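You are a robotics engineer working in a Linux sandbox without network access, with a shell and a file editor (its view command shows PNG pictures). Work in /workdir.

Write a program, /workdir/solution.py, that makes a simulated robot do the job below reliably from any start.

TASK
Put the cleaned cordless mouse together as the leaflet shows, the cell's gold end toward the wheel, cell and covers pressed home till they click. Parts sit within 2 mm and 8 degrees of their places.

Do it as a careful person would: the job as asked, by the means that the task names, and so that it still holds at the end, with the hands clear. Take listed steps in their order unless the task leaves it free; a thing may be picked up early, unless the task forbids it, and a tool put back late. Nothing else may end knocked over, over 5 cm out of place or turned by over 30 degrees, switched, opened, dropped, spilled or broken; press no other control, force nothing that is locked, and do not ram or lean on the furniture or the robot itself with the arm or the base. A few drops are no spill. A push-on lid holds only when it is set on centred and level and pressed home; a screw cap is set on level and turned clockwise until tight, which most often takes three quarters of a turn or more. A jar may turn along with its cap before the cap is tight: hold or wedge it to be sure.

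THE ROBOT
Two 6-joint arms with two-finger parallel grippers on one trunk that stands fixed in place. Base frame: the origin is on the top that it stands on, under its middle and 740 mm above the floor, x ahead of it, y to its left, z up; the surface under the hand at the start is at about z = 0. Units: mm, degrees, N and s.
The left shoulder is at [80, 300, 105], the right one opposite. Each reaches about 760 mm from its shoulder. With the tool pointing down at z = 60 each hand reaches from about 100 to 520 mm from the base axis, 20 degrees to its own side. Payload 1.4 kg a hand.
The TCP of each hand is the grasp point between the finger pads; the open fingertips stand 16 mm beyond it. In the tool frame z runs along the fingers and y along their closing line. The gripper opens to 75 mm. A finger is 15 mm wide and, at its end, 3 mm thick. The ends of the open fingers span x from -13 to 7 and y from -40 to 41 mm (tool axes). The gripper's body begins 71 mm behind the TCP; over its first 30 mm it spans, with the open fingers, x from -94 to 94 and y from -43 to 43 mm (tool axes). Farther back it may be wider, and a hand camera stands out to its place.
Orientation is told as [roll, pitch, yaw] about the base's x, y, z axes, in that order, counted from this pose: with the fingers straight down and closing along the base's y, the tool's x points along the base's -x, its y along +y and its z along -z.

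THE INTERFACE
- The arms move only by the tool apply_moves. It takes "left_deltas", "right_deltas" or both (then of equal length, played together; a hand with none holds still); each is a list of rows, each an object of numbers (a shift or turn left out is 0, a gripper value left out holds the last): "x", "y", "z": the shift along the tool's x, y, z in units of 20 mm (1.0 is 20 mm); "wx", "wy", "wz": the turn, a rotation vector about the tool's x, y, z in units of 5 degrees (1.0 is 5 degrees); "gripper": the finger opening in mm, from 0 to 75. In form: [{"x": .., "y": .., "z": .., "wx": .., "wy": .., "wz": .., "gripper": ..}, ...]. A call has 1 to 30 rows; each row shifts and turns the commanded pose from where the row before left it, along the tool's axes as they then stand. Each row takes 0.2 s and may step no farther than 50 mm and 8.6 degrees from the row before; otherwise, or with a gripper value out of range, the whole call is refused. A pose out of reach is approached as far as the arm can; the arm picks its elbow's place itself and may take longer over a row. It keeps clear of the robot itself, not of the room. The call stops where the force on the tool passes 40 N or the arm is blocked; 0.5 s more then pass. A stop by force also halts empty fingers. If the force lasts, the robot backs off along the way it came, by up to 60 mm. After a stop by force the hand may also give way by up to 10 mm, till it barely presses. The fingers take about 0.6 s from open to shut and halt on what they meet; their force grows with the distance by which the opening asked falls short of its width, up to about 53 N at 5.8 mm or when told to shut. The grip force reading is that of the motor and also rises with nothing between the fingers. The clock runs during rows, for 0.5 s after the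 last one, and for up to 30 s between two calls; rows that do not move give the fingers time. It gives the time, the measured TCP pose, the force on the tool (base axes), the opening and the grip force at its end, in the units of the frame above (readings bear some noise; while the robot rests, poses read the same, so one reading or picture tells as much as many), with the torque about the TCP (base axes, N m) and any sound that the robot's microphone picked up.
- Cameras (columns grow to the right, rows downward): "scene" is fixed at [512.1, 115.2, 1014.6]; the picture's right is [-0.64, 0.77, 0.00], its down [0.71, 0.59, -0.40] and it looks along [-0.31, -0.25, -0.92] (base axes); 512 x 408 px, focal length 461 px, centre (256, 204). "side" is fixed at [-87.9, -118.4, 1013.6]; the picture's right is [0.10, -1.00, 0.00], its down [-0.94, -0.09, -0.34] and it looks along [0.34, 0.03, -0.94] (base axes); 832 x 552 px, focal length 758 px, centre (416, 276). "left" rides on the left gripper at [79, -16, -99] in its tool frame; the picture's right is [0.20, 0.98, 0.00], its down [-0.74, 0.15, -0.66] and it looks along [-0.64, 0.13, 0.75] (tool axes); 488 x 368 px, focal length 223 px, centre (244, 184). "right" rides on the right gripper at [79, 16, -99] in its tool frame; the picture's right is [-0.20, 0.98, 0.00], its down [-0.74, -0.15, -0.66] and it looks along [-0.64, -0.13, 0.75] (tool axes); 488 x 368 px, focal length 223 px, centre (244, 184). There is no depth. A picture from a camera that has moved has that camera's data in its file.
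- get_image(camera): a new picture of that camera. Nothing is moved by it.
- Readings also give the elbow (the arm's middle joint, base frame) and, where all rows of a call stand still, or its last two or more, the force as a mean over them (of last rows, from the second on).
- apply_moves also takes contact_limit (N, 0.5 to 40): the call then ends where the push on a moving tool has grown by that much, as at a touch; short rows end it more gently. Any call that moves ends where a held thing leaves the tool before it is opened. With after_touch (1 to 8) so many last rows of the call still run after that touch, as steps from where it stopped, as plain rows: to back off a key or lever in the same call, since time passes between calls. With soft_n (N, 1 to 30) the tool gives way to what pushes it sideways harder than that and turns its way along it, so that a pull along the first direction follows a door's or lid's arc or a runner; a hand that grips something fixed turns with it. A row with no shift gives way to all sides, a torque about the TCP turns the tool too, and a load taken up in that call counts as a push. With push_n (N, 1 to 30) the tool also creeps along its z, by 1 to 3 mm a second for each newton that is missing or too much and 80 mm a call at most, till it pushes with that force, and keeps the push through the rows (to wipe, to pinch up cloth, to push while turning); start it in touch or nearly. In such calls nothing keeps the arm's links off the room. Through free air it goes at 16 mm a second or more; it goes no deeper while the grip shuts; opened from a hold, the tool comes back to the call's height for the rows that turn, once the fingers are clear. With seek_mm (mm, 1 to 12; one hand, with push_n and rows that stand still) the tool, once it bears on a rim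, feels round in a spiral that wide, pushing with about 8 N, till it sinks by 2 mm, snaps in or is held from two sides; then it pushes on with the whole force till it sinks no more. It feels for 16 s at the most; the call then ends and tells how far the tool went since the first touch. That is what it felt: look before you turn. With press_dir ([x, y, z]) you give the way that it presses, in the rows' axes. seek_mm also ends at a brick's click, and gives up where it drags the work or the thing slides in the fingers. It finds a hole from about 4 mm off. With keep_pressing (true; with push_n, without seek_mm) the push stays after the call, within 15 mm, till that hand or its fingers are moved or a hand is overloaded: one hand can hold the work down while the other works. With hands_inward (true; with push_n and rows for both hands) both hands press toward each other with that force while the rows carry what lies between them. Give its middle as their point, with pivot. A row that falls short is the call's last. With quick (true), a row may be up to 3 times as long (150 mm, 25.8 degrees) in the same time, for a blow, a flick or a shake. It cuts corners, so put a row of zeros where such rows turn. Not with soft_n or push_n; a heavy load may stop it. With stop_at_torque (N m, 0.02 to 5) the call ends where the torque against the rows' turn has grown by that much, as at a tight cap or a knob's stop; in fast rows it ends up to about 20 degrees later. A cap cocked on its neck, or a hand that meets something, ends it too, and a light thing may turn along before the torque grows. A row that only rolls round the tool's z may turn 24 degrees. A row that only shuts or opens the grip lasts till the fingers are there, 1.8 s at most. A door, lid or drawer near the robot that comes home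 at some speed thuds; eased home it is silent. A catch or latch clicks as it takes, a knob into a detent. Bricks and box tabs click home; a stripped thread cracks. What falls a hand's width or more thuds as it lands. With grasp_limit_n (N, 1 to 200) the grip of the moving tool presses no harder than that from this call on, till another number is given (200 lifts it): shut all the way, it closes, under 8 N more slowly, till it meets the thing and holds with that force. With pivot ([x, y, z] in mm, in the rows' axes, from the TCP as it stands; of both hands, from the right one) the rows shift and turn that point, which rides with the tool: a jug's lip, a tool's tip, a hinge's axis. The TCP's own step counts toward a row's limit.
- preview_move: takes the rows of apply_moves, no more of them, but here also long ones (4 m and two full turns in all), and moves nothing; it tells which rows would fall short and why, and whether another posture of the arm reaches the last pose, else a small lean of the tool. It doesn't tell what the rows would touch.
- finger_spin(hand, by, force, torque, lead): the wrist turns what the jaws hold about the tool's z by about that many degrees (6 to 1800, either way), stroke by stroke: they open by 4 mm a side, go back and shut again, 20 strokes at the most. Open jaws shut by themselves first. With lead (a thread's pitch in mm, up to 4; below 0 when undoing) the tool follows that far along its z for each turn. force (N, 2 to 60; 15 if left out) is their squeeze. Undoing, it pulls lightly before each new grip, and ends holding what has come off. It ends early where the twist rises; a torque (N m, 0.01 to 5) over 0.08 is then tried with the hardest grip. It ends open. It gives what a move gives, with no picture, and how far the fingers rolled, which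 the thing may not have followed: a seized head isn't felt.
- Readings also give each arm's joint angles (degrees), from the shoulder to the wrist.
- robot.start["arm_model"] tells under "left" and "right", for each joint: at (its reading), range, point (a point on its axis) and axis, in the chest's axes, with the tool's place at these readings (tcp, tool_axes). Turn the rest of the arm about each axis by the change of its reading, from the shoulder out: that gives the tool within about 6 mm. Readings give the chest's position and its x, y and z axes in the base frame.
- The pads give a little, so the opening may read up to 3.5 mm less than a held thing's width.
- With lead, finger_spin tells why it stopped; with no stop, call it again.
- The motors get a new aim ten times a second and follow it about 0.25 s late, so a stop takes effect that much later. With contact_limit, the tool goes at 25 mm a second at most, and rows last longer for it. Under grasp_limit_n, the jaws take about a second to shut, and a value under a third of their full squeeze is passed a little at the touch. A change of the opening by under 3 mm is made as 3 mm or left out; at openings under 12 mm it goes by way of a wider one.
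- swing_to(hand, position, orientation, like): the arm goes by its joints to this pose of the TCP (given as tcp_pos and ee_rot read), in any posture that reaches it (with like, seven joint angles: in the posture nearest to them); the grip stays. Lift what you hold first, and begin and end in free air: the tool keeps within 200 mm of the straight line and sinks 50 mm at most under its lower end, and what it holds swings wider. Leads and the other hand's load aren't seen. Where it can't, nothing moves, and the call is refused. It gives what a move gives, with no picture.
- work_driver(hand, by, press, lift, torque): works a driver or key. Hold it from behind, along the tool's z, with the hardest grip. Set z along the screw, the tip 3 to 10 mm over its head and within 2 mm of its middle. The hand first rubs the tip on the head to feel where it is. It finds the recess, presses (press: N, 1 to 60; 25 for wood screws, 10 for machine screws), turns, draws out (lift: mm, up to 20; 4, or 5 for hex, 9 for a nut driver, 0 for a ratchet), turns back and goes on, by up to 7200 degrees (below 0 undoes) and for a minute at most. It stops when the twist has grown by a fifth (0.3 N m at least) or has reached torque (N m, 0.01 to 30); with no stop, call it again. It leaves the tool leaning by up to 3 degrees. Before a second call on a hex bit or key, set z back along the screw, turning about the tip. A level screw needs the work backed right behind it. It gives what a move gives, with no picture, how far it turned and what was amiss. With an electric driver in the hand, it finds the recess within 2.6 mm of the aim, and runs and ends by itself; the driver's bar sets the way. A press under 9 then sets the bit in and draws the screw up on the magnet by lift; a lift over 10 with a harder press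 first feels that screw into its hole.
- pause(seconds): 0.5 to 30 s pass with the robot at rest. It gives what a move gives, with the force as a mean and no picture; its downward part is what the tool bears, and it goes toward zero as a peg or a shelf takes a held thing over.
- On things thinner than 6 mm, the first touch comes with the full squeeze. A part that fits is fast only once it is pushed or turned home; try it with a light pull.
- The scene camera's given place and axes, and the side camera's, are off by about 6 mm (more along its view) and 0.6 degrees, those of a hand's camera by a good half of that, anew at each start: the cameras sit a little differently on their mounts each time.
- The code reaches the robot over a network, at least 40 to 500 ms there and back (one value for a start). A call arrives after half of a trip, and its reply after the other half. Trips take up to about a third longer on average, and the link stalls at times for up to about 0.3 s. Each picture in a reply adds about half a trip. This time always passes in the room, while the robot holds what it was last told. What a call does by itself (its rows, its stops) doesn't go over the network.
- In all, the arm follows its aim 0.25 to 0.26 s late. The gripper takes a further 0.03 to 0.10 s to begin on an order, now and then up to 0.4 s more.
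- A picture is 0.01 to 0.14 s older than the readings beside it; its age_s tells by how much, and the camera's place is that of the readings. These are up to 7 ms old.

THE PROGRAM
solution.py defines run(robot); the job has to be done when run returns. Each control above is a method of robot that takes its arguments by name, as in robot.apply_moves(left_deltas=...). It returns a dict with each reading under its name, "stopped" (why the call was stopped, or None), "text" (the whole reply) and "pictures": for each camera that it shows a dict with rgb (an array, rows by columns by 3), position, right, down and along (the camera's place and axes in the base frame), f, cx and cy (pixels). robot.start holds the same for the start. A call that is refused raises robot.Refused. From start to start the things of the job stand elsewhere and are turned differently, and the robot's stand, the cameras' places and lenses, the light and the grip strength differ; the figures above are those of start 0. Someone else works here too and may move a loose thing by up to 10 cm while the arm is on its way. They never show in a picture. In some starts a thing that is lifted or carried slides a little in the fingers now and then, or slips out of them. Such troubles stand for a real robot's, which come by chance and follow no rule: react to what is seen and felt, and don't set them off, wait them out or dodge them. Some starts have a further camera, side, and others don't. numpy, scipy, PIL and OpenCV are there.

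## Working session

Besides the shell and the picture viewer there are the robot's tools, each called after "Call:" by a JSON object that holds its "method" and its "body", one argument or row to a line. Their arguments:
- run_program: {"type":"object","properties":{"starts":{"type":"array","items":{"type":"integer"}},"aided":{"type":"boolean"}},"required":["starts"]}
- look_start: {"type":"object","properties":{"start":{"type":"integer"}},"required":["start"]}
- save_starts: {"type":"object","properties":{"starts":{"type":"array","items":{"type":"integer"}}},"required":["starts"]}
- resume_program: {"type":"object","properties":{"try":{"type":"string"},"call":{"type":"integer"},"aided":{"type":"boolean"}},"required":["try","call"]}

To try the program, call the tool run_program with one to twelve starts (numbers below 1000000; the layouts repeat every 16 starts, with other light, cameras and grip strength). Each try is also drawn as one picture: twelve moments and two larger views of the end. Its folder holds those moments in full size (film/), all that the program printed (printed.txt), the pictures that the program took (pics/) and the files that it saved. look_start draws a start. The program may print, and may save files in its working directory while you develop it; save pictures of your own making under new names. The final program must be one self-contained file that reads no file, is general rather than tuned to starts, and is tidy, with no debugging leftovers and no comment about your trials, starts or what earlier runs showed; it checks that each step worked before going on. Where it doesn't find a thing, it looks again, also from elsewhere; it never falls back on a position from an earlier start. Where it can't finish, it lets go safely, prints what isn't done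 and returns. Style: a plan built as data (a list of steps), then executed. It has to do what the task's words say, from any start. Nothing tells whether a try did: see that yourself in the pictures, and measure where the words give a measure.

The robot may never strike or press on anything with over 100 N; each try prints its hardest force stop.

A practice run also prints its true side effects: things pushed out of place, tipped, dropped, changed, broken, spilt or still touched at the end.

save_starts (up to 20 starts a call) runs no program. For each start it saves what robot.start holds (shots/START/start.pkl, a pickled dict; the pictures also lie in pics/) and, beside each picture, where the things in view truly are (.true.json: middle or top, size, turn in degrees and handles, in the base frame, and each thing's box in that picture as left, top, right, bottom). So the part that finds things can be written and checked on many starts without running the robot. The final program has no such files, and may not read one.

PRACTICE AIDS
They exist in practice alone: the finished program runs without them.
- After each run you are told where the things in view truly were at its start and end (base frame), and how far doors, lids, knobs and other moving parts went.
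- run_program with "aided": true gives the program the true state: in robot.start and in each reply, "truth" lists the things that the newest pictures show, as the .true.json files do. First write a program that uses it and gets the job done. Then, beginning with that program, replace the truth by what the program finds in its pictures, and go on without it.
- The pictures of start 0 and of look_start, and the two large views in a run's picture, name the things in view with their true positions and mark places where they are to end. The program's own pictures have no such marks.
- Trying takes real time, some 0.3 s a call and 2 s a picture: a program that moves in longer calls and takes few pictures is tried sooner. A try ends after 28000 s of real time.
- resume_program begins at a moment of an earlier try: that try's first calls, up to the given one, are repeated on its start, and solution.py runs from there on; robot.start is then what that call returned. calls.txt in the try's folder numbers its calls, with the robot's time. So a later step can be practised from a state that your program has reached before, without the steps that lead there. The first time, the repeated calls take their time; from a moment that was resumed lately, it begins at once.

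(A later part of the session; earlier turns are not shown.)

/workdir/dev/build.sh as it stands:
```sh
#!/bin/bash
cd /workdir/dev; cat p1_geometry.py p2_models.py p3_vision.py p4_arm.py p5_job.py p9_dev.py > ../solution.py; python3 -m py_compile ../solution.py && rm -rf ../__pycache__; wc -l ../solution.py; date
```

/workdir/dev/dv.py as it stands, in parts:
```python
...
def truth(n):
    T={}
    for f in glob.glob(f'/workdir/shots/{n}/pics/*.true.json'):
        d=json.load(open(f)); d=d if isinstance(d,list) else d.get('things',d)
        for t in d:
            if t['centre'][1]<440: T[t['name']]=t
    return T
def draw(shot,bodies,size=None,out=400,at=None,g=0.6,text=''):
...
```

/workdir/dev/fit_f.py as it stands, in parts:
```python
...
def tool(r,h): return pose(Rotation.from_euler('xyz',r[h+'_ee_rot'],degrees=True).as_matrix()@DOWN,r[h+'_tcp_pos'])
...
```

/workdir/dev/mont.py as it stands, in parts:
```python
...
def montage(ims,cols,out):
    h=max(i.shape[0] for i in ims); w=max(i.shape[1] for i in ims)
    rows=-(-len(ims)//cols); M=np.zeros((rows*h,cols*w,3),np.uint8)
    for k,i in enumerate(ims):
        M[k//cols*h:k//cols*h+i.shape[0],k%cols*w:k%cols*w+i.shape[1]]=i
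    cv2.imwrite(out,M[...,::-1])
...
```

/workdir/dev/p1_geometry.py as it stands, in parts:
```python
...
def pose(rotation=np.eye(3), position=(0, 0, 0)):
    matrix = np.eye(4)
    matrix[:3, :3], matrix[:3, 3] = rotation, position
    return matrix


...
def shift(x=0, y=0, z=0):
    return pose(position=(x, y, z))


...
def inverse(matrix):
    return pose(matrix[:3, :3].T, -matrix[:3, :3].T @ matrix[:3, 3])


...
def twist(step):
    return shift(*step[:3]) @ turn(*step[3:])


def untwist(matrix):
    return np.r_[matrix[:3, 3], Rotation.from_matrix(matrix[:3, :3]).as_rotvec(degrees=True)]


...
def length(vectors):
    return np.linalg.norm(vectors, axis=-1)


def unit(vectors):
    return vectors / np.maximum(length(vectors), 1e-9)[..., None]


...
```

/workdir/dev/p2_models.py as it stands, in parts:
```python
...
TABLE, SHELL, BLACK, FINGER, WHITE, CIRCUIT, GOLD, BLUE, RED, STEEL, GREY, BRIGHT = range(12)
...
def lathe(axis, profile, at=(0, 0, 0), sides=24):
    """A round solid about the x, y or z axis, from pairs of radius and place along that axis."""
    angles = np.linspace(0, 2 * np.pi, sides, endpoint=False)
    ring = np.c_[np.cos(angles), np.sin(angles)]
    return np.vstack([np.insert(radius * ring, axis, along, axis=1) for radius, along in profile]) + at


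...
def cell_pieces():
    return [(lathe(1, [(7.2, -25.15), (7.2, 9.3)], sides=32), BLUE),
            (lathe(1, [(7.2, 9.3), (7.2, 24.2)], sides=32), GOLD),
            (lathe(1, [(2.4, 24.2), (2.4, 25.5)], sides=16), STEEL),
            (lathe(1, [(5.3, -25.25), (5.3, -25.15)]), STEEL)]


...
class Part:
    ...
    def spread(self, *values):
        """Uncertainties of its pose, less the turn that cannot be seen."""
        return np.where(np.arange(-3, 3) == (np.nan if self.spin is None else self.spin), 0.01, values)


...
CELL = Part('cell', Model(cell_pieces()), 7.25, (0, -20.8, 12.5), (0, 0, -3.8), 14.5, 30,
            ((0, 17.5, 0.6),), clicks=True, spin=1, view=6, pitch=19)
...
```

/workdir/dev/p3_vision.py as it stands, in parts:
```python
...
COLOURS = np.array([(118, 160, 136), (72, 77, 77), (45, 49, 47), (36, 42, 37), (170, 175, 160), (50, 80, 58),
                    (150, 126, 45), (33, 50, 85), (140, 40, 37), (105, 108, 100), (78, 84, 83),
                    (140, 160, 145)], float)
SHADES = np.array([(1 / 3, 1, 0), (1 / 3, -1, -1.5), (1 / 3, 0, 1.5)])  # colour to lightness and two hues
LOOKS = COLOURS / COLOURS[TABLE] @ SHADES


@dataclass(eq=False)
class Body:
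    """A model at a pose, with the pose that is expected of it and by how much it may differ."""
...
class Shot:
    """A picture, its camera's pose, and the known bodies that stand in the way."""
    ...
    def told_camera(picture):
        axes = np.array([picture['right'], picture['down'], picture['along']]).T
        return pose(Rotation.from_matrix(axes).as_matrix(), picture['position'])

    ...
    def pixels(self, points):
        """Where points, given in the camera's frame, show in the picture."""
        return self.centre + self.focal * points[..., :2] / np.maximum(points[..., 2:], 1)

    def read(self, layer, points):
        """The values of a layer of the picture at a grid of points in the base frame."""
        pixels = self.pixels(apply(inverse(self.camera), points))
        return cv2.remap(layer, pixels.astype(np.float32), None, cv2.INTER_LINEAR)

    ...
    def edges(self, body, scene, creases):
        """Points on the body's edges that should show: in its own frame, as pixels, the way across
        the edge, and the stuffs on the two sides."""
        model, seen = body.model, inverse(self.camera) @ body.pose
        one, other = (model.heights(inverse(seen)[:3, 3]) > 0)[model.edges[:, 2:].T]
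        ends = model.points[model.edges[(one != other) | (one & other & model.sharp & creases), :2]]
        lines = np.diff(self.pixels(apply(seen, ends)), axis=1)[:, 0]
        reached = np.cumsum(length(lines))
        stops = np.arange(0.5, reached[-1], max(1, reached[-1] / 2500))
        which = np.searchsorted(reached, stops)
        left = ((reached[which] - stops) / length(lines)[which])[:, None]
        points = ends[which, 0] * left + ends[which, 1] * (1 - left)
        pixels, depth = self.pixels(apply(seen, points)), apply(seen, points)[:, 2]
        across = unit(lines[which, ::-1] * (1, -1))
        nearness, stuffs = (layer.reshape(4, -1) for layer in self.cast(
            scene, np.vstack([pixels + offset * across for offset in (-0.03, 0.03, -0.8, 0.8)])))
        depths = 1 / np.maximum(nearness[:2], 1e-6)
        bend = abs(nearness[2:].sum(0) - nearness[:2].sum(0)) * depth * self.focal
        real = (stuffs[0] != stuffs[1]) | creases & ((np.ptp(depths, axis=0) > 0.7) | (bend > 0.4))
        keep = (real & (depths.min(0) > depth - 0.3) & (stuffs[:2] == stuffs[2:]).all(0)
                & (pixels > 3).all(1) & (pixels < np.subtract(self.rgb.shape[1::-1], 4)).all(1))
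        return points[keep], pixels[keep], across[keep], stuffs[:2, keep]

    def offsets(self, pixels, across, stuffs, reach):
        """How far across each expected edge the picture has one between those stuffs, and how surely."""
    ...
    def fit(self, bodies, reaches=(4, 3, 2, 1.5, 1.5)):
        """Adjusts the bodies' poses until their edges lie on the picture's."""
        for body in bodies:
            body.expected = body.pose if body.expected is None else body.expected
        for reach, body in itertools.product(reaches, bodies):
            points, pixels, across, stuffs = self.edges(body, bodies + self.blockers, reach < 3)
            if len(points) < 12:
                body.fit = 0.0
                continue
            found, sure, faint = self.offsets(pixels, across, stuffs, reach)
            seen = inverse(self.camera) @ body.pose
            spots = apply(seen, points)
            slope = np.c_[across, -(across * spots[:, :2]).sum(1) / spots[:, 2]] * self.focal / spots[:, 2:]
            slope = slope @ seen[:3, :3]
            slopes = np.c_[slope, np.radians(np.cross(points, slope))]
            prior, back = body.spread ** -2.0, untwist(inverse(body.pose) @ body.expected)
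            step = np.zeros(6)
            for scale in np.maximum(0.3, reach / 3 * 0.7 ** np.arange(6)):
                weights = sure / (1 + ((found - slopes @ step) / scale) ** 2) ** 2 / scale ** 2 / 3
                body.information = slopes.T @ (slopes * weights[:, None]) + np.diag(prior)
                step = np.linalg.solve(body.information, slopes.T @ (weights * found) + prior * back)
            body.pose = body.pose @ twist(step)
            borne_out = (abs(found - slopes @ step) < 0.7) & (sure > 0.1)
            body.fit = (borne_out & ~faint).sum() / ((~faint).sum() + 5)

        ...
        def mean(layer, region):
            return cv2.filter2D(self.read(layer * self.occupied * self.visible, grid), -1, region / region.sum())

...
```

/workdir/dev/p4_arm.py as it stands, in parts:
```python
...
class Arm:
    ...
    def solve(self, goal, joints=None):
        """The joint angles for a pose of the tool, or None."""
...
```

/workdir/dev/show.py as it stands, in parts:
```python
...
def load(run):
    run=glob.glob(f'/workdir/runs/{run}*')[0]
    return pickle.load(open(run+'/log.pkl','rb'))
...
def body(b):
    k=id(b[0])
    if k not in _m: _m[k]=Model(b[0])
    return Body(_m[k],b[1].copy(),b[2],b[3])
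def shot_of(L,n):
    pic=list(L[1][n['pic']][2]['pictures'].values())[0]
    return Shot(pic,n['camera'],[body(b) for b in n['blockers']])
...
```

```bash
cd /workdir/dev; export OMP_NUM_THREADS=1; python3 - <<'E'
from show import *
for run,a,b in (('013_start29',176,219),('013_start17',124,163)):
    L=load(run)
    for i in range(a,b):
        n,kw,r=L[1][i]
        if n=='apply_moves': print(i, len(kw['left_deltas']), r['left_tcp_pos'], r['left_ee_rot'], r['left_force'], r['left_grip_width'])
for n in glob.glob('/workdir/shots/*'):
    T=truth(n.split('/')[-1])
    print([T[k]['centre'][2] for k in ('mouse wheel','penlight cell') if k in T],end=' ')
E
```

```text
176 6 [217.5, 326.1, 27.2] [3.1, 23.1, 33.8] [-0.1, -0.4, 0.6] 35.8
178 8 [214.5, 324.9, 14.9] [2.2, 24.0, 33.5] [0.2, 1.9, 10.0] 35.8
179 4 [214.8, 324.7, 14.7] [2.6, 24.5, 33.5] [0.7, 1.6, 9.8] 35.8
180 4 [215.0, 324.9, 14.6] [2.9, 25.5, 33.5] [0.5, 1.0, 10.4] 35.8
181 4 [215.5, 325.1, 14.7] [2.9, 25.3, 33.6] [5.3, 2.7, 10.4] 35.8
182 4 [215.6, 325.2, 14.4] [2.8, 25.0, 33.5] [5.8, 1.7, 10.6] 35.8
183 4 [215.5, 325.2, 14.3] [2.7, 24.5, 33.6] [5.8, 4.4, 12.0] 35.8
184 4 [215.5, 325.1, 14.2] [2.5, 23.8, 33.6] [5.1, 3.4, 13.2] 35.8
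185 4 [215.8, 325.2, 13.7] [2.7, 24.4, 33.7] [2.8, 1.4, 13.9] 35.8
187 6 [214.9, 324.4, 14.7] [2.2, 22.4, 33.5] [4.2, 3.7, 11.1] 35.8
188 4 [215.6, 324.9, 13.5] [2.5, 23.4, 33.6] [2.4, 2.6, 15.3] 35.8
189 4 [215.5, 325.0, 13.6] [2.8, 24.2, 33.7] [2.0, 2.3, 15.0] 35.8
190 4 [215.7, 325.6, 13.5] [2.9, 25.4, 33.3] [3.1, 0.9, 13.4] 35.8
191 4 [214.9, 324.8, 14.7] [2.3, 22.8, 33.5] [4.9, 3.4, 10.4] 35.8
192 4 [215.7, 325.3, 13.5] [2.8, 24.1, 33.6] [2.5, 2.2, 16.1] 35.8
193 4 [216.0, 325.1, 13.4] [2.8, 25.3, 33.3] [3.2, 3.7, 15.2] 35.8
194 4 [215.0, 325.1, 14.6] [2.3, 22.8, 33.5] [4.3, 2.5, 11.3] 35.8
196 6 [216.1, 325.2, 13.7] [2.9, 24.7, 33.4] [0.0, 0.8, 11.2] 35.8
197 4 [215.1, 325.3, 14.1] [2.9, 24.6, 33.5] [7.1, 3.3, 14.2] 35.8
198 4 [215.3, 325.5, 13.7] [3.1, 25.1, 33.6] [4.5, 0.6, 15.5] 35.8
199 4 [214.4, 324.7, 14.0] [2.8, 25.1, 33.3] [7.6, 3.8, 14.4] 35.8
200 4 [215.4, 325.4, 13.7] [3.1, 25.5, 33.4] [4.1, 2.0, 16.0] 35.8
201 4 [214.8, 326.0, 14.4] [2.2, 23.2, 33.4] [6.4, 3.0, 13.6] 35.8
202 4 [215.4, 325.3, 13.4] [2.4, 24.1, 33.3] [4.0, 3.5, 16.7] 35.8
203 4 [215.4, 326.0, 13.2] [2.9, 25.1, 33.5] [4.7, 3.0, 17.0] 35.8
205 6 [214.7, 324.9, 14.2] [2.4, 23.0, 33.4] [7.0, 3.2, 13.1] 35.8
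206 4 [215.4, 325.8, 13.3] [2.8, 24.3, 33.6] [5.2, 2.3, 17.4] 35.8
207 4 [213.2, 326.0, 13.1] [2.8, 24.4, 33.8] [8.3, 2.6, 18.1] 36.2
208 4 [215.5, 325.8, 13.2] [2.6, 25.1, 33.9] [4.1, 3.2, 18.1] 35.8
209 4 [213.5, 325.3, 13.1] [2.7, 25.4, 33.9] [9.4, 4.2, 17.0] 35.8
210 4 [213.5, 325.1, 13.0] [2.7, 25.2, 33.8] [8.6, 3.3, 18.2] 35.8
211 4 [213.2, 325.7, 13.0] [2.6, 24.9, 34.0] [9.8, 2.8, 19.1] 35.8
212 4 [215.7, 325.3, 12.9] [2.7, 25.2, 33.7] [4.5, 5.2, 18.6] 35.8
214 4 [219.7, 318.6, 12.0] [0.8, 25.6, 33.5] [6.7, 1.5, 17.0] 13.4
215 10 [216.2, 318.2, 36.7] [1.7, 27.0, 33.8] [-1.1, 1.0, -2.1] 13.4
218 30 [278.9, 214.5, 50.9] [4.4, 16.9, -85.4] [2.1, -1.5, -0.7] 13.4
124 11 [235.9, 344.6, 36.3] [4.6, 19.8, 21.6] [0.2, 0.6, 0.3] 36.4
126 8 [233.0, 346.6, 18.6] [4.8, 20.2, 21.5] [2.2, -1.2, 5.8] 36.4
127 4 [233.4, 346.3, 18.5] [4.3, 20.3, 20.7] [-0.6, -0.6, 5.1] 36.4
128 4 [233.5, 346.6, 18.3] [4.1, 20.7, 20.9] [-0.7, -0.4, 6.8] 36.4
129 4 [233.7, 346.2, 18.2] [4.3, 20.9, 20.8] [0.0, -1.7, 7.5] 36.4
130 4 [234.0, 346.0, 18.2] [4.4, 21.4, 20.9] [-1.0, -0.1, 6.7] 36.4
131 4 [234.1, 346.1, 18.6] [4.2, 20.2, 20.7] [2.9, -0.5, 3.7] 36.4
132 4 [234.0, 346.5, 18.0] [4.3, 20.8, 21.0] [-1.0, -1.0, 8.7] 36.4
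133 4 [234.2, 346.7, 17.9] [4.4, 21.1, 20.9] [-0.2, -1.1, 8.4] 36.4
135 4 [233.9, 347.6, 17.4] [3.3, 21.7, 21.2] [0.4, -2.1, 9.0] 36.4
136 4 [233.6, 347.4, 18.1] [3.2, 19.7, 21.3] [1.6, -1.7, 4.4] 36.4
137 4 [234.0, 347.3, 17.4] [3.3, 20.4, 21.2] [0.2, -2.0, 8.8] 36.4
138 4 [233.7, 347.6, 17.6] [3.4, 20.8, 21.3] [0.7, -1.5, 7.7] 36.4
139 4 [233.8, 347.5, 17.5] [3.5, 21.0, 21.3] [0.2, -3.1, 7.5] 36.4
140 4 [234.1, 347.0, 17.5] [3.5, 21.5, 21.1] [0.2, -2.6, 8.6] 36.4
141 4 [233.8, 347.2, 18.3] [3.5, 19.8, 21.5] [3.6, -1.1, 5.8] 36.4
143 4 [234.0, 347.6, 17.8] [3.7, 20.6, 21.6] [-0.4, -2.8, 8.4] 36.4
144 4 [233.9, 347.5, 17.9] [3.8, 21.3, 21.7] [0.0, -2.2, 8.5] 36.4
145 4 [233.9, 347.3, 18.0] [3.8, 21.6, 21.6] [0.4, -1.9, 8.1] 36.4
146 4 [233.7, 347.1, 18.3] [3.6, 20.0, 21.5] [3.6, -0.9, 5.4] 36.4
147 4 [233.6, 347.1, 17.8] [3.7, 20.3, 21.5] [0.7, -1.6, 8.3] 36.4
148 4 [233.8, 347.4, 17.7] [3.7, 20.6, 21.6] [-0.4, -1.9, 8.8] 36.4
149 4 [233.9, 347.2, 17.8] [3.8, 21.0, 21.6] [0.3, -1.9, 7.8] 36.4
151 4 [233.8, 347.2, 17.8] [3.8, 21.5, 21.4] [0.2, -1.9, 8.2] 36.4
152 4 [233.6, 346.9, 18.3] [3.6, 19.8, 21.2] [3.7, -1.5, 5.6] 36.4
153 4 [233.7, 347.1, 17.7] [3.6, 20.2, 21.2] [0.5, -1.6, 9.1] 36.4
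154 4 [233.8, 347.0, 17.8] [3.8, 20.8, 21.3] [0.2, -1.9, 9.9] 36.4
155 4 [233.8, 347.2, 17.8] [3.8, 21.3, 21.2] [0.8, -2.3, 8.7] 36.4
156 4 [234.0, 347.1, 17.8] [3.9, 22.0, 21.3] [0.2, -2.6, 8.4] 36.4
157 4 [233.7, 346.9, 18.3] [3.6, 20.0, 21.0] [4.4, -0.9, 6.2] 36.4
159 4 [233.8, 346.6, 17.3] [3.6, 19.5, 20.7] [3.5, -1.0, 5.9] 13.3
160 10 [235.0, 347.1, 45.1] [3.9, 19.9, 20.7] [-0.9, -0.6, -1.9] 13.3
[12.0, 7.0] [12.0, 7.0] [12.0, 7.0] [12.0, 7.0] [12.0, 7.0] [12.0, 7.0] [12.0, 7.0] [12.0, 7.0] [12.0, 7.0] [12.0, 7.0] [12.0, 7.0] [12.0, 7.0] [12.0, 7.0] [12.0, 7.0] [12.0, 7.0] [12.0, 7.0] [12.0, 7.0] [12.0, 7.0] [12.0, 7.0] [12.0, 7.0] [12.0, 7.0] [12.0, 7.0] [12.0, 7.0] [12.0, 7.0] [12.0, 7.0] [12.0, 7.0] [12.0, 7.0] [12.0, 7.0] [12.0, 7.0] [12.0, 7.0] [12.0, 7.0] 
```

```bash
cd /workdir/dev; export OMP_NUM_THREADS=1; python3 - <<'E'
from show import *
print({k:(v['centre'],v['yaw']) for k,v in truth(1).items()})
ims=[]
for run,cs in (('013_start17',(126,143,162)),('013_start29',(174,187,217))):
    L=load(run)
    for n in L[2]:
        if n['call'] in cs and 'pic' in n:
            s=shot_of(L,n); bs=[body(b) for b in n['bodies']]
            ims.append(draw(s,bs+s.blockers[:1],120,450,text=n['text'][:40]))
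montage(ims,3,'/workdir/w/a.png')
E
```

```text
{'mouse bottom shell': ([414.0, 114.0, 10.0], 15.0), 'mouse board': ([235.0, 119.0, 8.0], -179.0), 'mouse wheel': ([265.0, -25.0, 12.0], 175.0), 'penlight cell': ([231.0, 351.0, 7.0], -73.0), 'button cover': ([376.0, -58.0, 14.0], 5.0), 'palm cover': ([173.0, -168.0, 15.0], -126.0), 'wheel holder': ([318.0, 205.0, 5.0], -90.0), 'cell rest': ([268.0, 280.0, 3.0], -90.0), 'leaflet': ([606.0, 52.0, 133.0], -94.0)}
```

View /workdir/w/a.png

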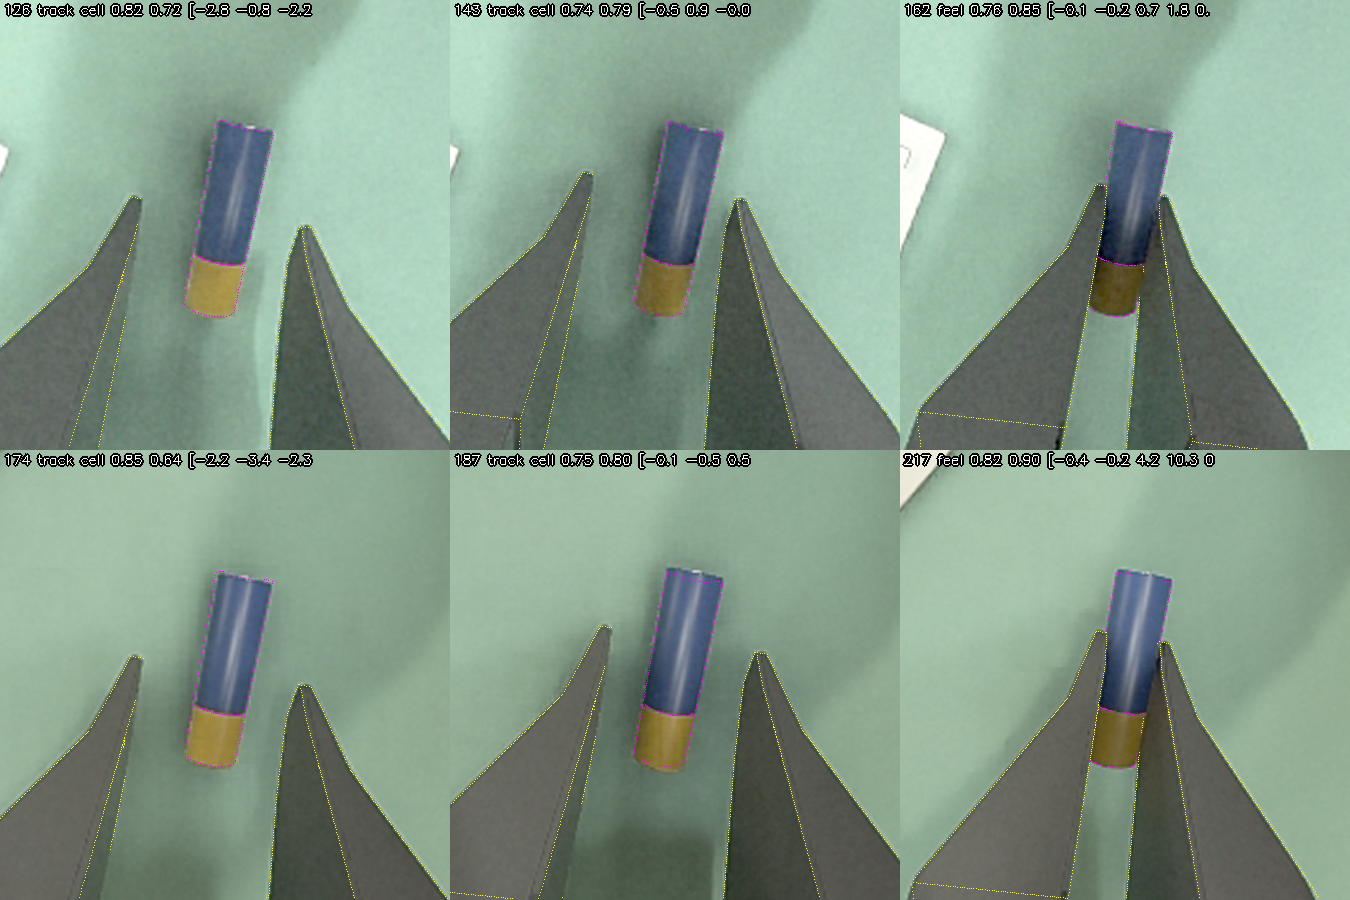

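```bash
cd /workdir/dev; export OMP_NUM_THREADS=1; python3 - <<'E'
from show import *
for run,cs in (('013_start17',(124,126,135,143,159,162,166,176,195)),('013_start29',(172,174,176,178,187,214,217,221,231,240))):
    L=load(run)
    for n in L[2]:
        if n['call'] in cs and 'pic' in n:
            s=shot_of(L,n); bs=[body(b) for b in n['bodies']]; b=bs[-1]; tool=s.blockers[0].pose
            rel=inverse(tool)@b.pose
            out=[]
            for d in (-6,0,6):
                c=Body(b.model,shift(*unit(b.pose[:3,3]-s.camera[:3,3])*d)@b.pose,CELL.spread(8,8,8,10,1,5))
                s2=shot_of(L,n); s2.blockers+=bs[:-1]
                s2.fit([c],(4,3,2,1.5,1.5,1.5)); out.append(f'{length(c.pose[:3,3]-s.camera[:3,3]):.1f}/{np.degrees(np.arcsin(c.pose[2,1])):.1f}/{c.fit:.2f}')
            print(n['text'][:14],'tool z %.1f'%tool[2,3],'cell',b.pose[:3,3],'in tool',rel[:3,3],'dist %.1f'%length(b.pose[:3,3]-s.camera[:3,3]),'pitch %.1f'%np.degrees(np.arcsin(b.pose[2,1])),out)
    print(inverse(tool)@s.camera)
E
```

```text
124 spot cell  tool z 73.0 cell [233.79 344.68   5.85] in tool [-34.02 -10.81  59.18] dist 196.5 pitch 0.4 ['197.0/0.8/0.80', '197.0/0.3/0.80', '197.2/0.9/0.80']
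126 track cell tool z 36.3 cell [232.07 347.03   3.67] in tool [-8.    3.52 31.76] dist 160.1 pitch 1.0 ['166.2/4.1/0.90', '166.5/3.8/0.90', '166.9/4.5/0.91']
135 track cell tool z 17.9 cell [231.07 350.4    3.72] in tool [-3.24  4.54 13.91] dist 142.9 pitch 0.6 ['148.9/3.6/0.95', '149.2/3.4/0.93', '149.2/3.9/0.94']
143 track cell tool z 18.3 cell [231.77 351.2    3.7 ] in tool [-4.21  4.71 13.91] dist 143.5 pitch 1.1 ['143.5/2.0/0.80', '143.6/2.0/0.80', '148.4/4.4/0.96']
159 track cell tool z 18.3 cell [231.29 350.53   4.64] in tool [-3.45  4.43 13.2 ] dist 142.5 pitch 1.2 ['142.9/2.4/0.72', '142.9/2.4/0.73', '148.5/5.6/0.94']
162 feel 0.76  tool z 45.1 cell [233.83 346.62  32.14] in tool [-3.07  0.05 12.65] dist 141.3 pitch 1.6 ['141.2/1.6/0.86', '141.2/1.5/0.86', '145.1/3.4/0.79']
166 feel 0.61  tool z 67.5 cell [203.5  -75.63  54.92] in tool [-2.92  0.   12.41] dist 141.0 pitch -1.8 ['140.5/-3.0/0.52', '140.8/-2.4/0.53', '148.7/-2.1/0.40']
176 watch (0.7 tool z 41.7 cell [191.22 -78.46  29.12] in tool [-2.88 -0.06 12.32] dist 140.9 pitch 2.5 ['146.6/9.4/0.78', '148.0/5.9/0.89', '148.0/6.2/0.81']
195 watch (0.7 tool z 29.1 cell [194.18 -78.16  16.63] in tool [-2.8   0.51 12.31] dist 140.9 pitch -1.5 ['138.5/-6.5/0.67', '140.8/-2.0/0.65', '150.1/-2.2/0.71']
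[[   0.2    -0.74   -0.64   79.77]
 [   0.98    0.15    0.13  -13.76]
 [  -0.     -0.66    0.75 -100.99]
 [   0.      0.      0.      1.  ]]
172 spot cell  tool z 72.4 cell [220.11 321.98   4.72] in tool [-33.06  -5.77  60.04] dist 188.8 pitch 1.7 ['190.4/6.8/0.76', '191.7/7.8/0.80', '194.6/9.0/0.81']
174 track cell tool z 35.5 cell [216.04 321.99   2.37] in tool [-6.55  3.68 32.78] dist 152.2 pitch 0.9 ['159.0/8.9/0.82', '159.1/9.0/0.82', '159.3/9.2/0.82']
176 track cell tool z 34.7 cell [217.72 325.47  -3.86] in tool [-12.7    2.93  36.4 ] dist 158.5 pitch 0.3 ['157.0/8.4/0.90', '157.3/8.2/0.90', '157.6/8.0/0.90']
178 track cell tool z 27.2 cell [216.34 325.62  -5.25] in tool [-9.54  0.03 31.05] dist 152.0 pitch 0.5 ['150.7/6.5/0.83', '150.9/6.7/0.86', '150.9/6.7/0.86']
187 track cell tool z 13.7 cell [215.85 325.47  -4.77] in tool [-6.67  0.21 17.22] dist 139.3 pitch 1.4 ['138.8/7.3/0.92', '138.9/7.5/0.92', '138.9/7.7/0.92']
214 track cell tool z 12.9 cell [215.52 325.38  -5.34] in tool [-6.55  0.18 17.02] dist 139.1 pitch 1.4 ['138.4/7.4/0.92', '138.4/7.4/0.93', '138.5/7.4/0.93']
217 feel 0.82  tool z 36.7 cell [215.45 317.89  22.59] in tool [-4.81  0.4  13.28] dist 135.1 pitch 6.2 ['132.8/5.9/0.92', '132.8/5.7/0.93', '132.7/5.8/0.93']
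221 feel 0.69  tool z 56.9 cell [213.05   7.99  45.63] in tool [-2.96  0.03 11.36] dist 132.4 pitch -1.6 ['132.3/-0.9/0.55', '132.4/-1.1/0.53', '138.2/-3.1/0.50']
231 watch (0.6 tool z 36.8 cell [205.81   4.85  25.44] in tool [-3.02 -0.03 11.38] dist 132.5 pitch -0.9 ['130.2/-2.2/0.78', '130.2/-2.2/0.77', '140.7/0.8/0.72']
240 watch (0.6 tool z 30.1 cell [207.48   0.89  18.73] in tool [-3.01  0.04 11.44] dist 132.5 pitch -2.0 ['127.3/-3.3/0.67', '132.9/-1.8/0.67', '140.1/-0.7/0.77']
[[  0.2   -0.74  -0.64  78.15]
 [  0.98   0.15   0.13 -15.86]
 [  0.    -0.65   0.76 -92.14]
 [  0.     0.     0.     1.  ]]
```

```bash
cd /workdir/dev; export OMP_NUM_THREADS=1; python3 - <<'E'
from show import *
ims=[]
for run,c0 in (('013_start17',135),('013_start29',187)):
    L=load(run)
    for n in L[2]:
        if n['call']==c0 and 'pic' in n:
            s=shot_of(L,n); b=body(n['bodies'][-1])
            c=Body(b.model,shift(*unit(b.pose[:3,3]-s.camera[:3,3])*6)@b.pose,CELL.spread(8,8,8,10,1,5)); s.fit([c],(4,3,2,1.5,1.5,1.5))
            at=b.pose[:3,3]
            ims+= [draw(s,[],62,500,at=at,g=.8),draw(s,[b],62,500,at=at,g=.8),draw(s,[c],62,500,at=at,g=.8)]
            print(s.focal, L[1][c0][2]['left_joint angles'], (inverse(s.blockers[0].pose)@s.camera)[:3,3])
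    st=L[0]; 
    r=pose(Rotation.from_euler('xyz',st['left_ee_rot'],degrees=True).as_matrix(),st['left_tcp_pos'])@np.diag([-1,1,-1,1.])
    print('told',(inverse(r)@Shot.told_camera(st['pictures']['left']))[:3,3])
montage(ims,3,'/workdir/w/a.png')
E
```

```text
222.8 [-15.5, 16.9, 0.0, 118.8, 66.2, 91.2, 5.3] [  79.77  -13.76 -100.99]
told [ 79.11 -16.19 -99.97]
222.8 [-17.4, 12.4, 0.0, 125.8, 64.0, 86.0, 14.9] [ 78.15 -15.86 -92.14]
told [  78.69  -16.64 -100.37]
```

View /workdir/w/a.png

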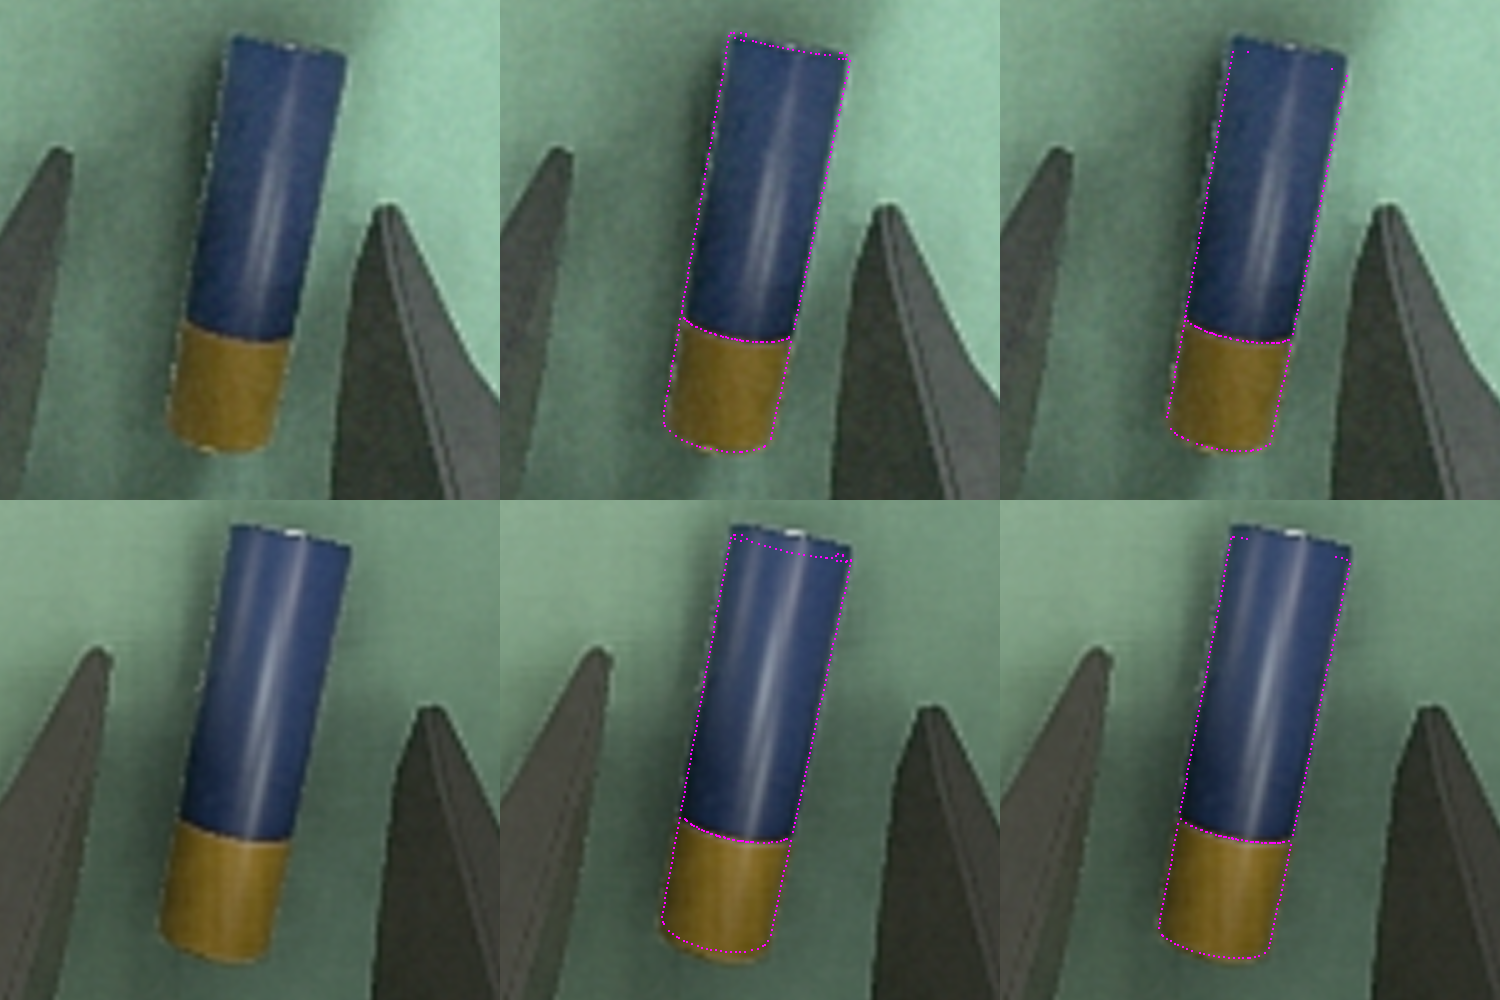

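```bash
cd /workdir/dev; export OMP_NUM_THREADS=1; python3 - <<'E'
import re
s=open('p2_models.py').read()
s=s.replace('''            (lathe(1, [(2.4, 24.2), (2.4, 25.5)], sides=16), STEEL),
            (lathe(1, [(5.3, -25.25), (5.3, -25.15)]), STEEL)]''','''            (lathe(1, [(2.4, 24.2), (2.4, 25.5)], sides=16), STEEL)]''').replace('(7.2, -25.15)','(7.2, -25.25)')
open('p2_models.py','w').write(s)
s=open('p3_vision.py').read()
s=s.replace('''        the edge, and the stuffs on the two sides."""''','''        the edge, the stuffs on the two sides, and the side (1, -1 or 0) on which the surface falls away."""''')
s=s.replace('''        real = (stuffs[0] != stuffs[1]) | creases & ((np.ptp(depths, axis=0) > 0.7) | (bend > 0.4))''','''        outward = np.sign(depths[1] - depths[0]) * (np.ptp(depths, axis=0) > 0.7)
        real = (stuffs[0] != stuffs[1]) | creases & ((outward != 0) | (bend > 0.4))''')
s=s.replace("return points[keep], pixels[keep], across[keep], stuffs[:2, keep]","return points[keep], pixels[keep], across[keep], stuffs[:2, keep], outward[keep]")
s=s.replace("points, pixels, across, stuffs = self.edges(","points, pixels, across, stuffs, outward = self.edges(")
s=s.replace('''            slopes = np.c_[slope, np.radians(np.cross(points, slope))]
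            prior, back = body.spread ** -2.0, untwist(inverse(body.pose) @ body.expected)
            step = np.zeros(6)''','''            slopes = np.c_[slope, np.radians(np.cross(points, slope)), outward]
            prior, back = np.r_[body.spread, BLUR] ** -2.0, np.r_[untwist(inverse(body.pose) @ body.expected), 0]
            step = np.zeros(7)''')
s=s.replace('''                body.information = slopes.T @ (slopes * weights[:, None]) + np.diag(prior)
                step = np.linalg.solve(body.information, slopes.T @ (weights * found) + prior * back)
            body.pose = body.pose @ twist(step)''','''                information = slopes.T @ (slopes * weights[:, None]) + np.diag(prior)
                step = np.linalg.solve(information, slopes.T @ (weights * found) + prior * back)
            body.pose = body.pose @ twist(step[:6])
            body.grow = step[6]''')
s=s.replace("LOOKS = COLOURS / COLOURS[TABLE] @ SHADES\n","LOOKS = COLOURS / COLOURS[TABLE] @ SHADES\nBLUR = 0.4  # pixels by which an outline may look wider or narrower than it is\n")
open('p3_vision.py','w').write(s)
E
cat > t_cell.py <<'E'
from show import *
for run,cs in (('013_start17',(124,126,135,143,159,162,166,176,195)),('013_start29',(172,174,176,178,187,214,217,221,231,240))):
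    L=load(run)
    for n in L[2]:
        if n['call'] in cs and 'pic' in n:
            s=shot_of(L,n); bs=[body(b) for b in n['bodies']]; b=bs[-1]; tool=s.blockers[0].pose
            out=[]
            for d in (-8,0,6):
                c=Body(CELL.model,shift(*unit(b.pose[:3,3]-s.camera[:3,3])*d)@b.pose,CELL.spread(8,8,8,4,1,5))
                s2=shot_of(L,n); s2.blockers+=bs[:-1]
                s2.fit([c],(4,3,2,1.5,1.5,1.5)); out.append(f'{length(c.pose[:3,3]-s.camera[:3,3]):.1f}/{np.degrees(np.arcsin(c.pose[2,1])):.1f}/{c.fit:.2f}/{c.grow:.2f}')
            print(n['text'][:14],'tool z %.1f'%tool[2,3],'cell',c.pose[:3,3],'in tool',(inverse(tool)@c.pose)[:3,3],out)
E
python3 t_cell.py
```

```text
124 spot cell  tool z 73.0 cell [233.81 344.93   5.46] in tool [-34.23 -10.58  59.52] ['196.2/0.7/0.80/0.05', '196.7/0.3/0.81/0.10', '196.9/0.5/0.82/0.13']
126 track cell tool z 36.3 cell [232.97 348.02   0.51] in tool [-10.15   4.15  34.36] ['157.4/3.5/0.88/-0.48', '160.4/3.8/0.90/-0.33', '163.5/2.6/0.91/-0.21']
135 track cell tool z 17.9 cell [232.16 351.6    0.53] in tool [-5.67  5.34 16.4 ] ['143.4/3.2/0.89/-0.40', '143.5/3.5/0.91/-0.39', '146.4/3.8/0.91/-0.16']
143 track cell tool z 18.3 cell [232.32 351.76   2.21] in tool [-5.37  5.07 15.07] ['143.1/2.9/0.92/-0.37', '143.0/2.7/0.90/-0.37', '145.2/3.2/0.94/-0.20']
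159 track cell tool z 18.3 cell [231.51 350.96   4.18] in tool [-3.93  4.77 13.51] ['141.7/2.1/0.89/-0.45', '142.9/3.4/0.94/-0.41', '143.0/3.7/0.95/-0.40']
162 feel 0.76  tool z 45.1 cell [234.79 347.4   29.59] in tool [-4.99  0.51 14.69] ['144.0/2.8/0.94/-0.09', '144.1/2.8/0.93/-0.08', '144.1/2.8/0.93/-0.07']
166 feel 0.61  tool z 67.5 cell [202.62 -76.21  52.33] in tool [-4.73  0.57 14.47] ['140.0/-2.9/0.44/-0.21', '143.4/-1.9/0.56/-0.19', '143.8/-1.5/0.59/-0.20']
176 watch (0.7 tool z 41.7 cell [189.62 -79.39  25.44] in tool [-5.62  0.76 15.29] ['142.7/4.1/0.88/-0.45', '144.6/4.4/0.87/-0.30', '145.0/4.6/0.88/-0.27']
195 watch (0.7 tool z 29.1 cell [192.83 -78.38  13.12] in tool [-5.34  0.65 15.09] ['134.2/-2.0/0.63/-0.19', '140.4/-1.9/0.57/-0.21', '144.7/0.6/0.81/-0.32']
172 spot cell  tool z 72.4 cell [220.7  322.42   2.92] in tool [-34.34  -5.68  61.49] ['184.7/3.4/0.65/-0.24', '189.7/4.7/0.74/-0.06', '190.7/4.8/0.80/0.00']
174 track cell tool z 35.5 cell [216.11 322.43   2.34] in tool [-6.85  4.   32.7 ] ['152.0/5.2/0.90/-0.51', '152.3/6.1/0.90/-0.48', '152.3/5.9/0.89/-0.47']
176 track cell tool z 34.7 cell [217.22 324.53  -0.15] in tool [-10.61   2.41  33.19] ['151.2/5.8/0.94/-0.43', '152.5/6.1/0.94/-0.35', '154.7/6.4/0.93/-0.20']
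178 track cell tool z 27.2 cell [216.16 325.19  -3.42] in tool [-8.57 -0.22 29.44] ['146.3/5.0/0.89/-0.32', '148.2/5.1/0.88/-0.20', '150.2/5.4/0.87/-0.06']
187 track cell tool z 13.7 cell [215.62 325.05  -2.95] in tool [-5.64 -0.02 15.67] ['133.4/5.4/0.95/-0.46', '136.3/6.4/0.92/-0.19', '137.5/6.6/0.87/-0.11']
214 track cell tool z 12.9 cell [214.18 323.6    0.64] in tool [-2.41 -0.56 12.23] ['132.7/5.6/0.95/-0.49', '132.7/5.7/0.96/-0.48', '132.7/5.4/0.96/-0.49']
217 feel 0.82  tool z 36.7 cell [214.73 317.02  25.42] in tool [-2.71  0.04 11.11] ['132.0/5.8/0.95/-0.28', '132.1/5.7/0.95/-0.28', '132.1/5.7/0.95/-0.27']
221 feel 0.69  tool z 56.9 cell [213.07   7.88  45.89] in tool [-2.81  0.13 11.14] ['132.1/-1.2/0.64/-0.28', '132.1/-1.2/0.63/-0.26', '132.2/-1.4/0.64/-0.24']
231 watch (0.6 tool z 36.8 cell [205.46   4.39  25.3 ] in tool [-3.4   0.43 11.32] ['130.4/-1.7/0.75/-0.04', '130.4/-1.7/0.74/-0.03', '132.7/2.7/0.79/-0.53']
240 watch (0.6 tool z 30.1 cell [207.28   0.52  18.77] in tool [-3.16  0.41 11.31] ['130.2/-3.3/0.61/-0.09', '132.5/0.2/0.88/-0.48', '132.6/0.3/0.86/-0.44']
```

```bash
cd /workdir/dev; export OMP_NUM_THREADS=1; python3 - <<'E'
from show import *
for run,c0 in (('013_start17',135),('013_start17',162),('013_start29',187)):
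    L=load(run)
    for n in L[2]:
        if n['call']==c0 and 'pic' in n:
            s=shot_of(L,n); b=body(n['bodies'][-1])
            c=Body(CELL.model,shift(*unit(b.pose[:3,3]-s.camera[:3,3])*3)@b.pose,CELL.spread(8,8,8,4,1,5))
            for reach in (4,3,2,1.5,1.5,1.5):
                s.fit([c],(reach,))
                P,px,ac,st,ow=s.edges(c,[c]+s.blockers,reach<3); f,su,fa=s.offsets(px,ac,st,reach)
                ax=(inverse(s.camera)@c.pose)[:2,1]; ax/=length(ax)
                al=ac@ax; g=lambda m: f'{m.sum()}:{np.median(f[m]*np.sign(al[m])):.2f}/{su[m].mean():.2f}' if m.any() else '-'
                e=abs(al)>.6
                print(c0,reach,'%.1f %.1f'%(length(c.pose[:3,3]-s.camera[:3,3]),np.degrees(np.arcsin(c.pose[2,1]))),'neg',g(e&(P[:,1]<-20)),'band',g(e&(abs(P[:,1]-9.3)<.1)),'pos',g(e&(P[:,1]>20)),'sides',np.median((f*ow)[~e]).round(2))
E
```

```text
135 4 144.5 1.9 neg 17:-0.21/0.99 band 22:-0.02/0.94 pos 22:0.10/0.65 sides -0.35
135 3 143.5 2.0 neg 4:0.20/0.99 band 21:0.03/0.97 pos 22:0.06/0.73 sides -0.44
135 2 142.8 2.3 neg 21:-0.24/0.34 band 47:-0.02/0.94 pos 20:-0.13/0.67 sides -0.51
135 1.5 143.6 3.7 neg - band 42:-0.02/0.95 pos 21:-0.45/0.62 sides -0.47
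135 1.5 146.0 3.8 neg - band 43:-0.03/0.96 pos 22:0.03/0.67 sides -0.25
135 1.5 146.3 3.5 neg 12:-0.19/0.22 band 42:0.00/0.98 pos 22:-0.18/0.69 sides -0.23
162 4 143.9 3.0 neg 23:0.09/0.87 band 21:-0.00/0.87 pos 22:-0.09/0.97 sides -0.14
162 3 143.9 2.9 neg 23:0.07/0.87 band 20:-0.02/0.86 pos 21:-0.09/0.97 sides -0.14
162 2 144.1 2.8 neg 44:0.04/0.57 band 39:-0.02/0.82 pos 20:-0.05/0.98 sides -0.1
162 1.5 144.1 2.8 neg 44:0.05/0.54 band 39:-0.03/0.84 pos 20:-0.04/0.98 sides -0.11
162 1.5 144.1 2.8 neg 44:0.03/0.54 band 40:-0.02/0.82 pos 19:-0.01/0.98 sides -0.11
162 1.5 144.1 2.8 neg 44:0.05/0.54 band 39:-0.03/0.84 pos 20:-0.03/0.98 sides -0.12
187 4 133.5 5.1 neg - band 24:0.02/0.96 pos 23:-0.06/0.81 sides -0.48
187 3 137.2 6.5 neg 24:-1.75/0.99 band 24:-0.05/0.99 pos 23:0.11/0.80 sides -0.14
187 2 133.0 5.5 neg - band 44:-0.01/0.98 pos 25:-0.27/0.80 sides -0.51
187 1.5 136.8 6.5 neg 24:-1.19/0.17 band 47:-0.03/0.98 pos 23:0.09/0.78 sides -0.19
187 1.5 137.0 6.1 neg - band 42:-0.02/0.98 pos 23:0.10/0.79 sides -0.16
187 1.5 137.1 6.5 neg 23:-1.34/0.09 band 45:-0.02/0.99 pos 23:0.03/0.82 sides -0.16
```

```bash
cd /workdir/dev; export OMP_NUM_THREADS=1; sed -i 's/(depths.min(0) > depth - 0.3)/(depths.max(0) > depth - 0.3)/' p3_vision.py; python3 t_cell.py; cat t_eval.py
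```

```text
124 spot cell  tool z 73.0 cell [233.4  344.58   6.76] in tool [-33.35 -10.8   58.45] ['194.9/0.2/0.80/-0.35', '195.1/0.5/0.81/-0.33', '195.5/0.1/0.81/-0.32']
126 track cell tool z 36.3 cell [232.38 347.48   2.82] in tool [-8.7   3.85 32.42] ['157.7/3.8/0.86/-0.44', '160.1/4.1/0.90/-0.33', '161.0/3.3/0.89/-0.29']
135 track cell tool z 17.9 cell [231.19 350.84   3.51] in tool [-3.55  4.92 14.02] ['142.4/2.4/0.88/-0.40', '143.2/3.6/0.92/-0.40', '143.2/3.0/0.89/-0.42']
143 track cell tool z 18.3 cell [232.5  351.89   1.7 ] in tool [-5.74  5.14 15.49] ['143.0/2.9/0.92/-0.36', '143.0/2.7/0.90/-0.37', '145.7/3.3/0.93/-0.17']
159 track cell tool z 18.3 cell [231.97 351.29   2.84] in tool [-4.89  4.96 14.59] ['141.7/2.3/0.90/-0.45', '143.8/4.3/0.93/-0.36', '144.5/4.1/0.94/-0.30']
162 feel 0.76  tool z 45.1 cell [234.79 347.4   29.57] in tool [-5.    0.52 14.7 ] ['144.0/2.8/0.94/-0.09', '144.1/2.8/0.93/-0.08', '144.1/2.8/0.92/-0.07']
166 feel 0.61  tool z 67.5 cell [202.58 -76.2   52.24] in tool [-4.8   0.55 14.54] ['141.7/0.9/0.57/-0.24', '143.4/-1.9/0.57/-0.19', '143.9/-1.3/0.59/-0.20']
176 watch (0.7 tool z 41.7 cell [190.81 -79.    28.21] in tool [-3.58  0.46 13.05] ['141.4/4.2/0.86/-0.54', '141.8/3.6/0.85/-0.52', '142.0/3.2/0.85/-0.51']
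195 watch (0.7 tool z 29.1 cell [192.82 -78.43  13.1 ] in tool [-5.35  0.7  15.1 ] ['133.9/-2.0/0.59/-0.19', '140.3/-1.8/0.56/-0.20', '144.7/0.7/0.76/-0.32']
172 spot cell  tool z 72.4 cell [221.4  322.51   1.81] in tool [-35.34  -5.95  62.31] ['190.9/8.1/0.87/-0.28', '191.6/7.5/0.87/-0.23', '191.9/7.5/0.87/-0.22']
174 track cell tool z 35.5 cell [216.05 322.37   2.49] in tool [-6.71  3.98 32.59] ['152.1/5.5/0.90/-0.50', '152.3/5.9/0.90/-0.48', '152.2/5.3/0.91/-0.49']
176 track cell tool z 34.7 cell [216.4  323.53   2.94] in tool [-8.45  2.03 30.66] ['151.1/5.8/0.93/-0.45', '151.2/5.6/0.93/-0.43', '151.3/5.6/0.94/-0.42']
178 track cell tool z 27.2 cell [214.69 323.47   2.12] in tool [-4.69 -0.8  24.92] ['143.6/4.9/0.88/-0.51', '143.9/4.4/0.86/-0.50', '144.2/3.9/0.86/-0.50']
187 track cell tool z 13.7 cell [214.51 323.75   0.84] in tool [-2.76 -0.48 12.7 ] ['133.2/5.2/0.95/-0.47', '133.3/5.1/0.94/-0.46', '133.3/5.0/0.95/-0.46']
214 track cell tool z 12.9 cell [214.2  323.61   0.61] in tool [-2.45 -0.56 12.24] ['132.7/5.0/0.95/-0.49', '132.9/4.9/0.95/-0.47', '132.8/5.7/0.95/-0.48']
217 feel 0.82  tool z 36.7 cell [214.73 317.02  25.41] in tool [-2.71  0.04 11.12] ['132.0/5.8/0.95/-0.28', '132.1/5.7/0.94/-0.28', '132.1/5.7/0.95/-0.27']
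221 feel 0.69  tool z 56.9 cell [213.07   7.87  45.9 ] in tool [-2.8   0.13 11.13] ['132.1/-1.2/0.64/-0.28', '132.1/-1.2/0.63/-0.26', '132.2/-1.5/0.64/-0.25']
231 watch (0.6 tool z 36.8 cell [205.45   4.38  25.29] in tool [-3.41  0.44 11.33] ['130.4/-1.7/0.75/-0.04', '130.5/-1.8/0.75/-0.04', '132.8/2.6/0.82/-0.54']
240 watch (0.6 tool z 30.1 cell [207.28   0.52  18.79] in tool [-3.15  0.41 11.3 ] ['127.2/-5.1/0.65/-0.19', '132.6/0.3/0.88/-0.48', '132.6/0.3/0.85/-0.45']
from show import *
L=load(sys.argv[1]); calls=[int(x) for x in sys.argv[2].split(',')]; out=[]
for n in L[2]:
    if 'pic' in n and n['bodies'] and n['call'] in calls:
        s=shot_of(L,n); bs=[body(b) for b in n['bodies']]
        for b in bs: b.expected=None; b.spread=np.where(b.spread<.1,.01,1)
        s.fit(bs,(2,1.5))
        out.append(f"{n['call']}:"+' '.join('%.2f/%.2f'%(s.slide(b,0,[o for o in bs if o is not b]),b.fit) for b in bs))
print(' | '.join(out))
```

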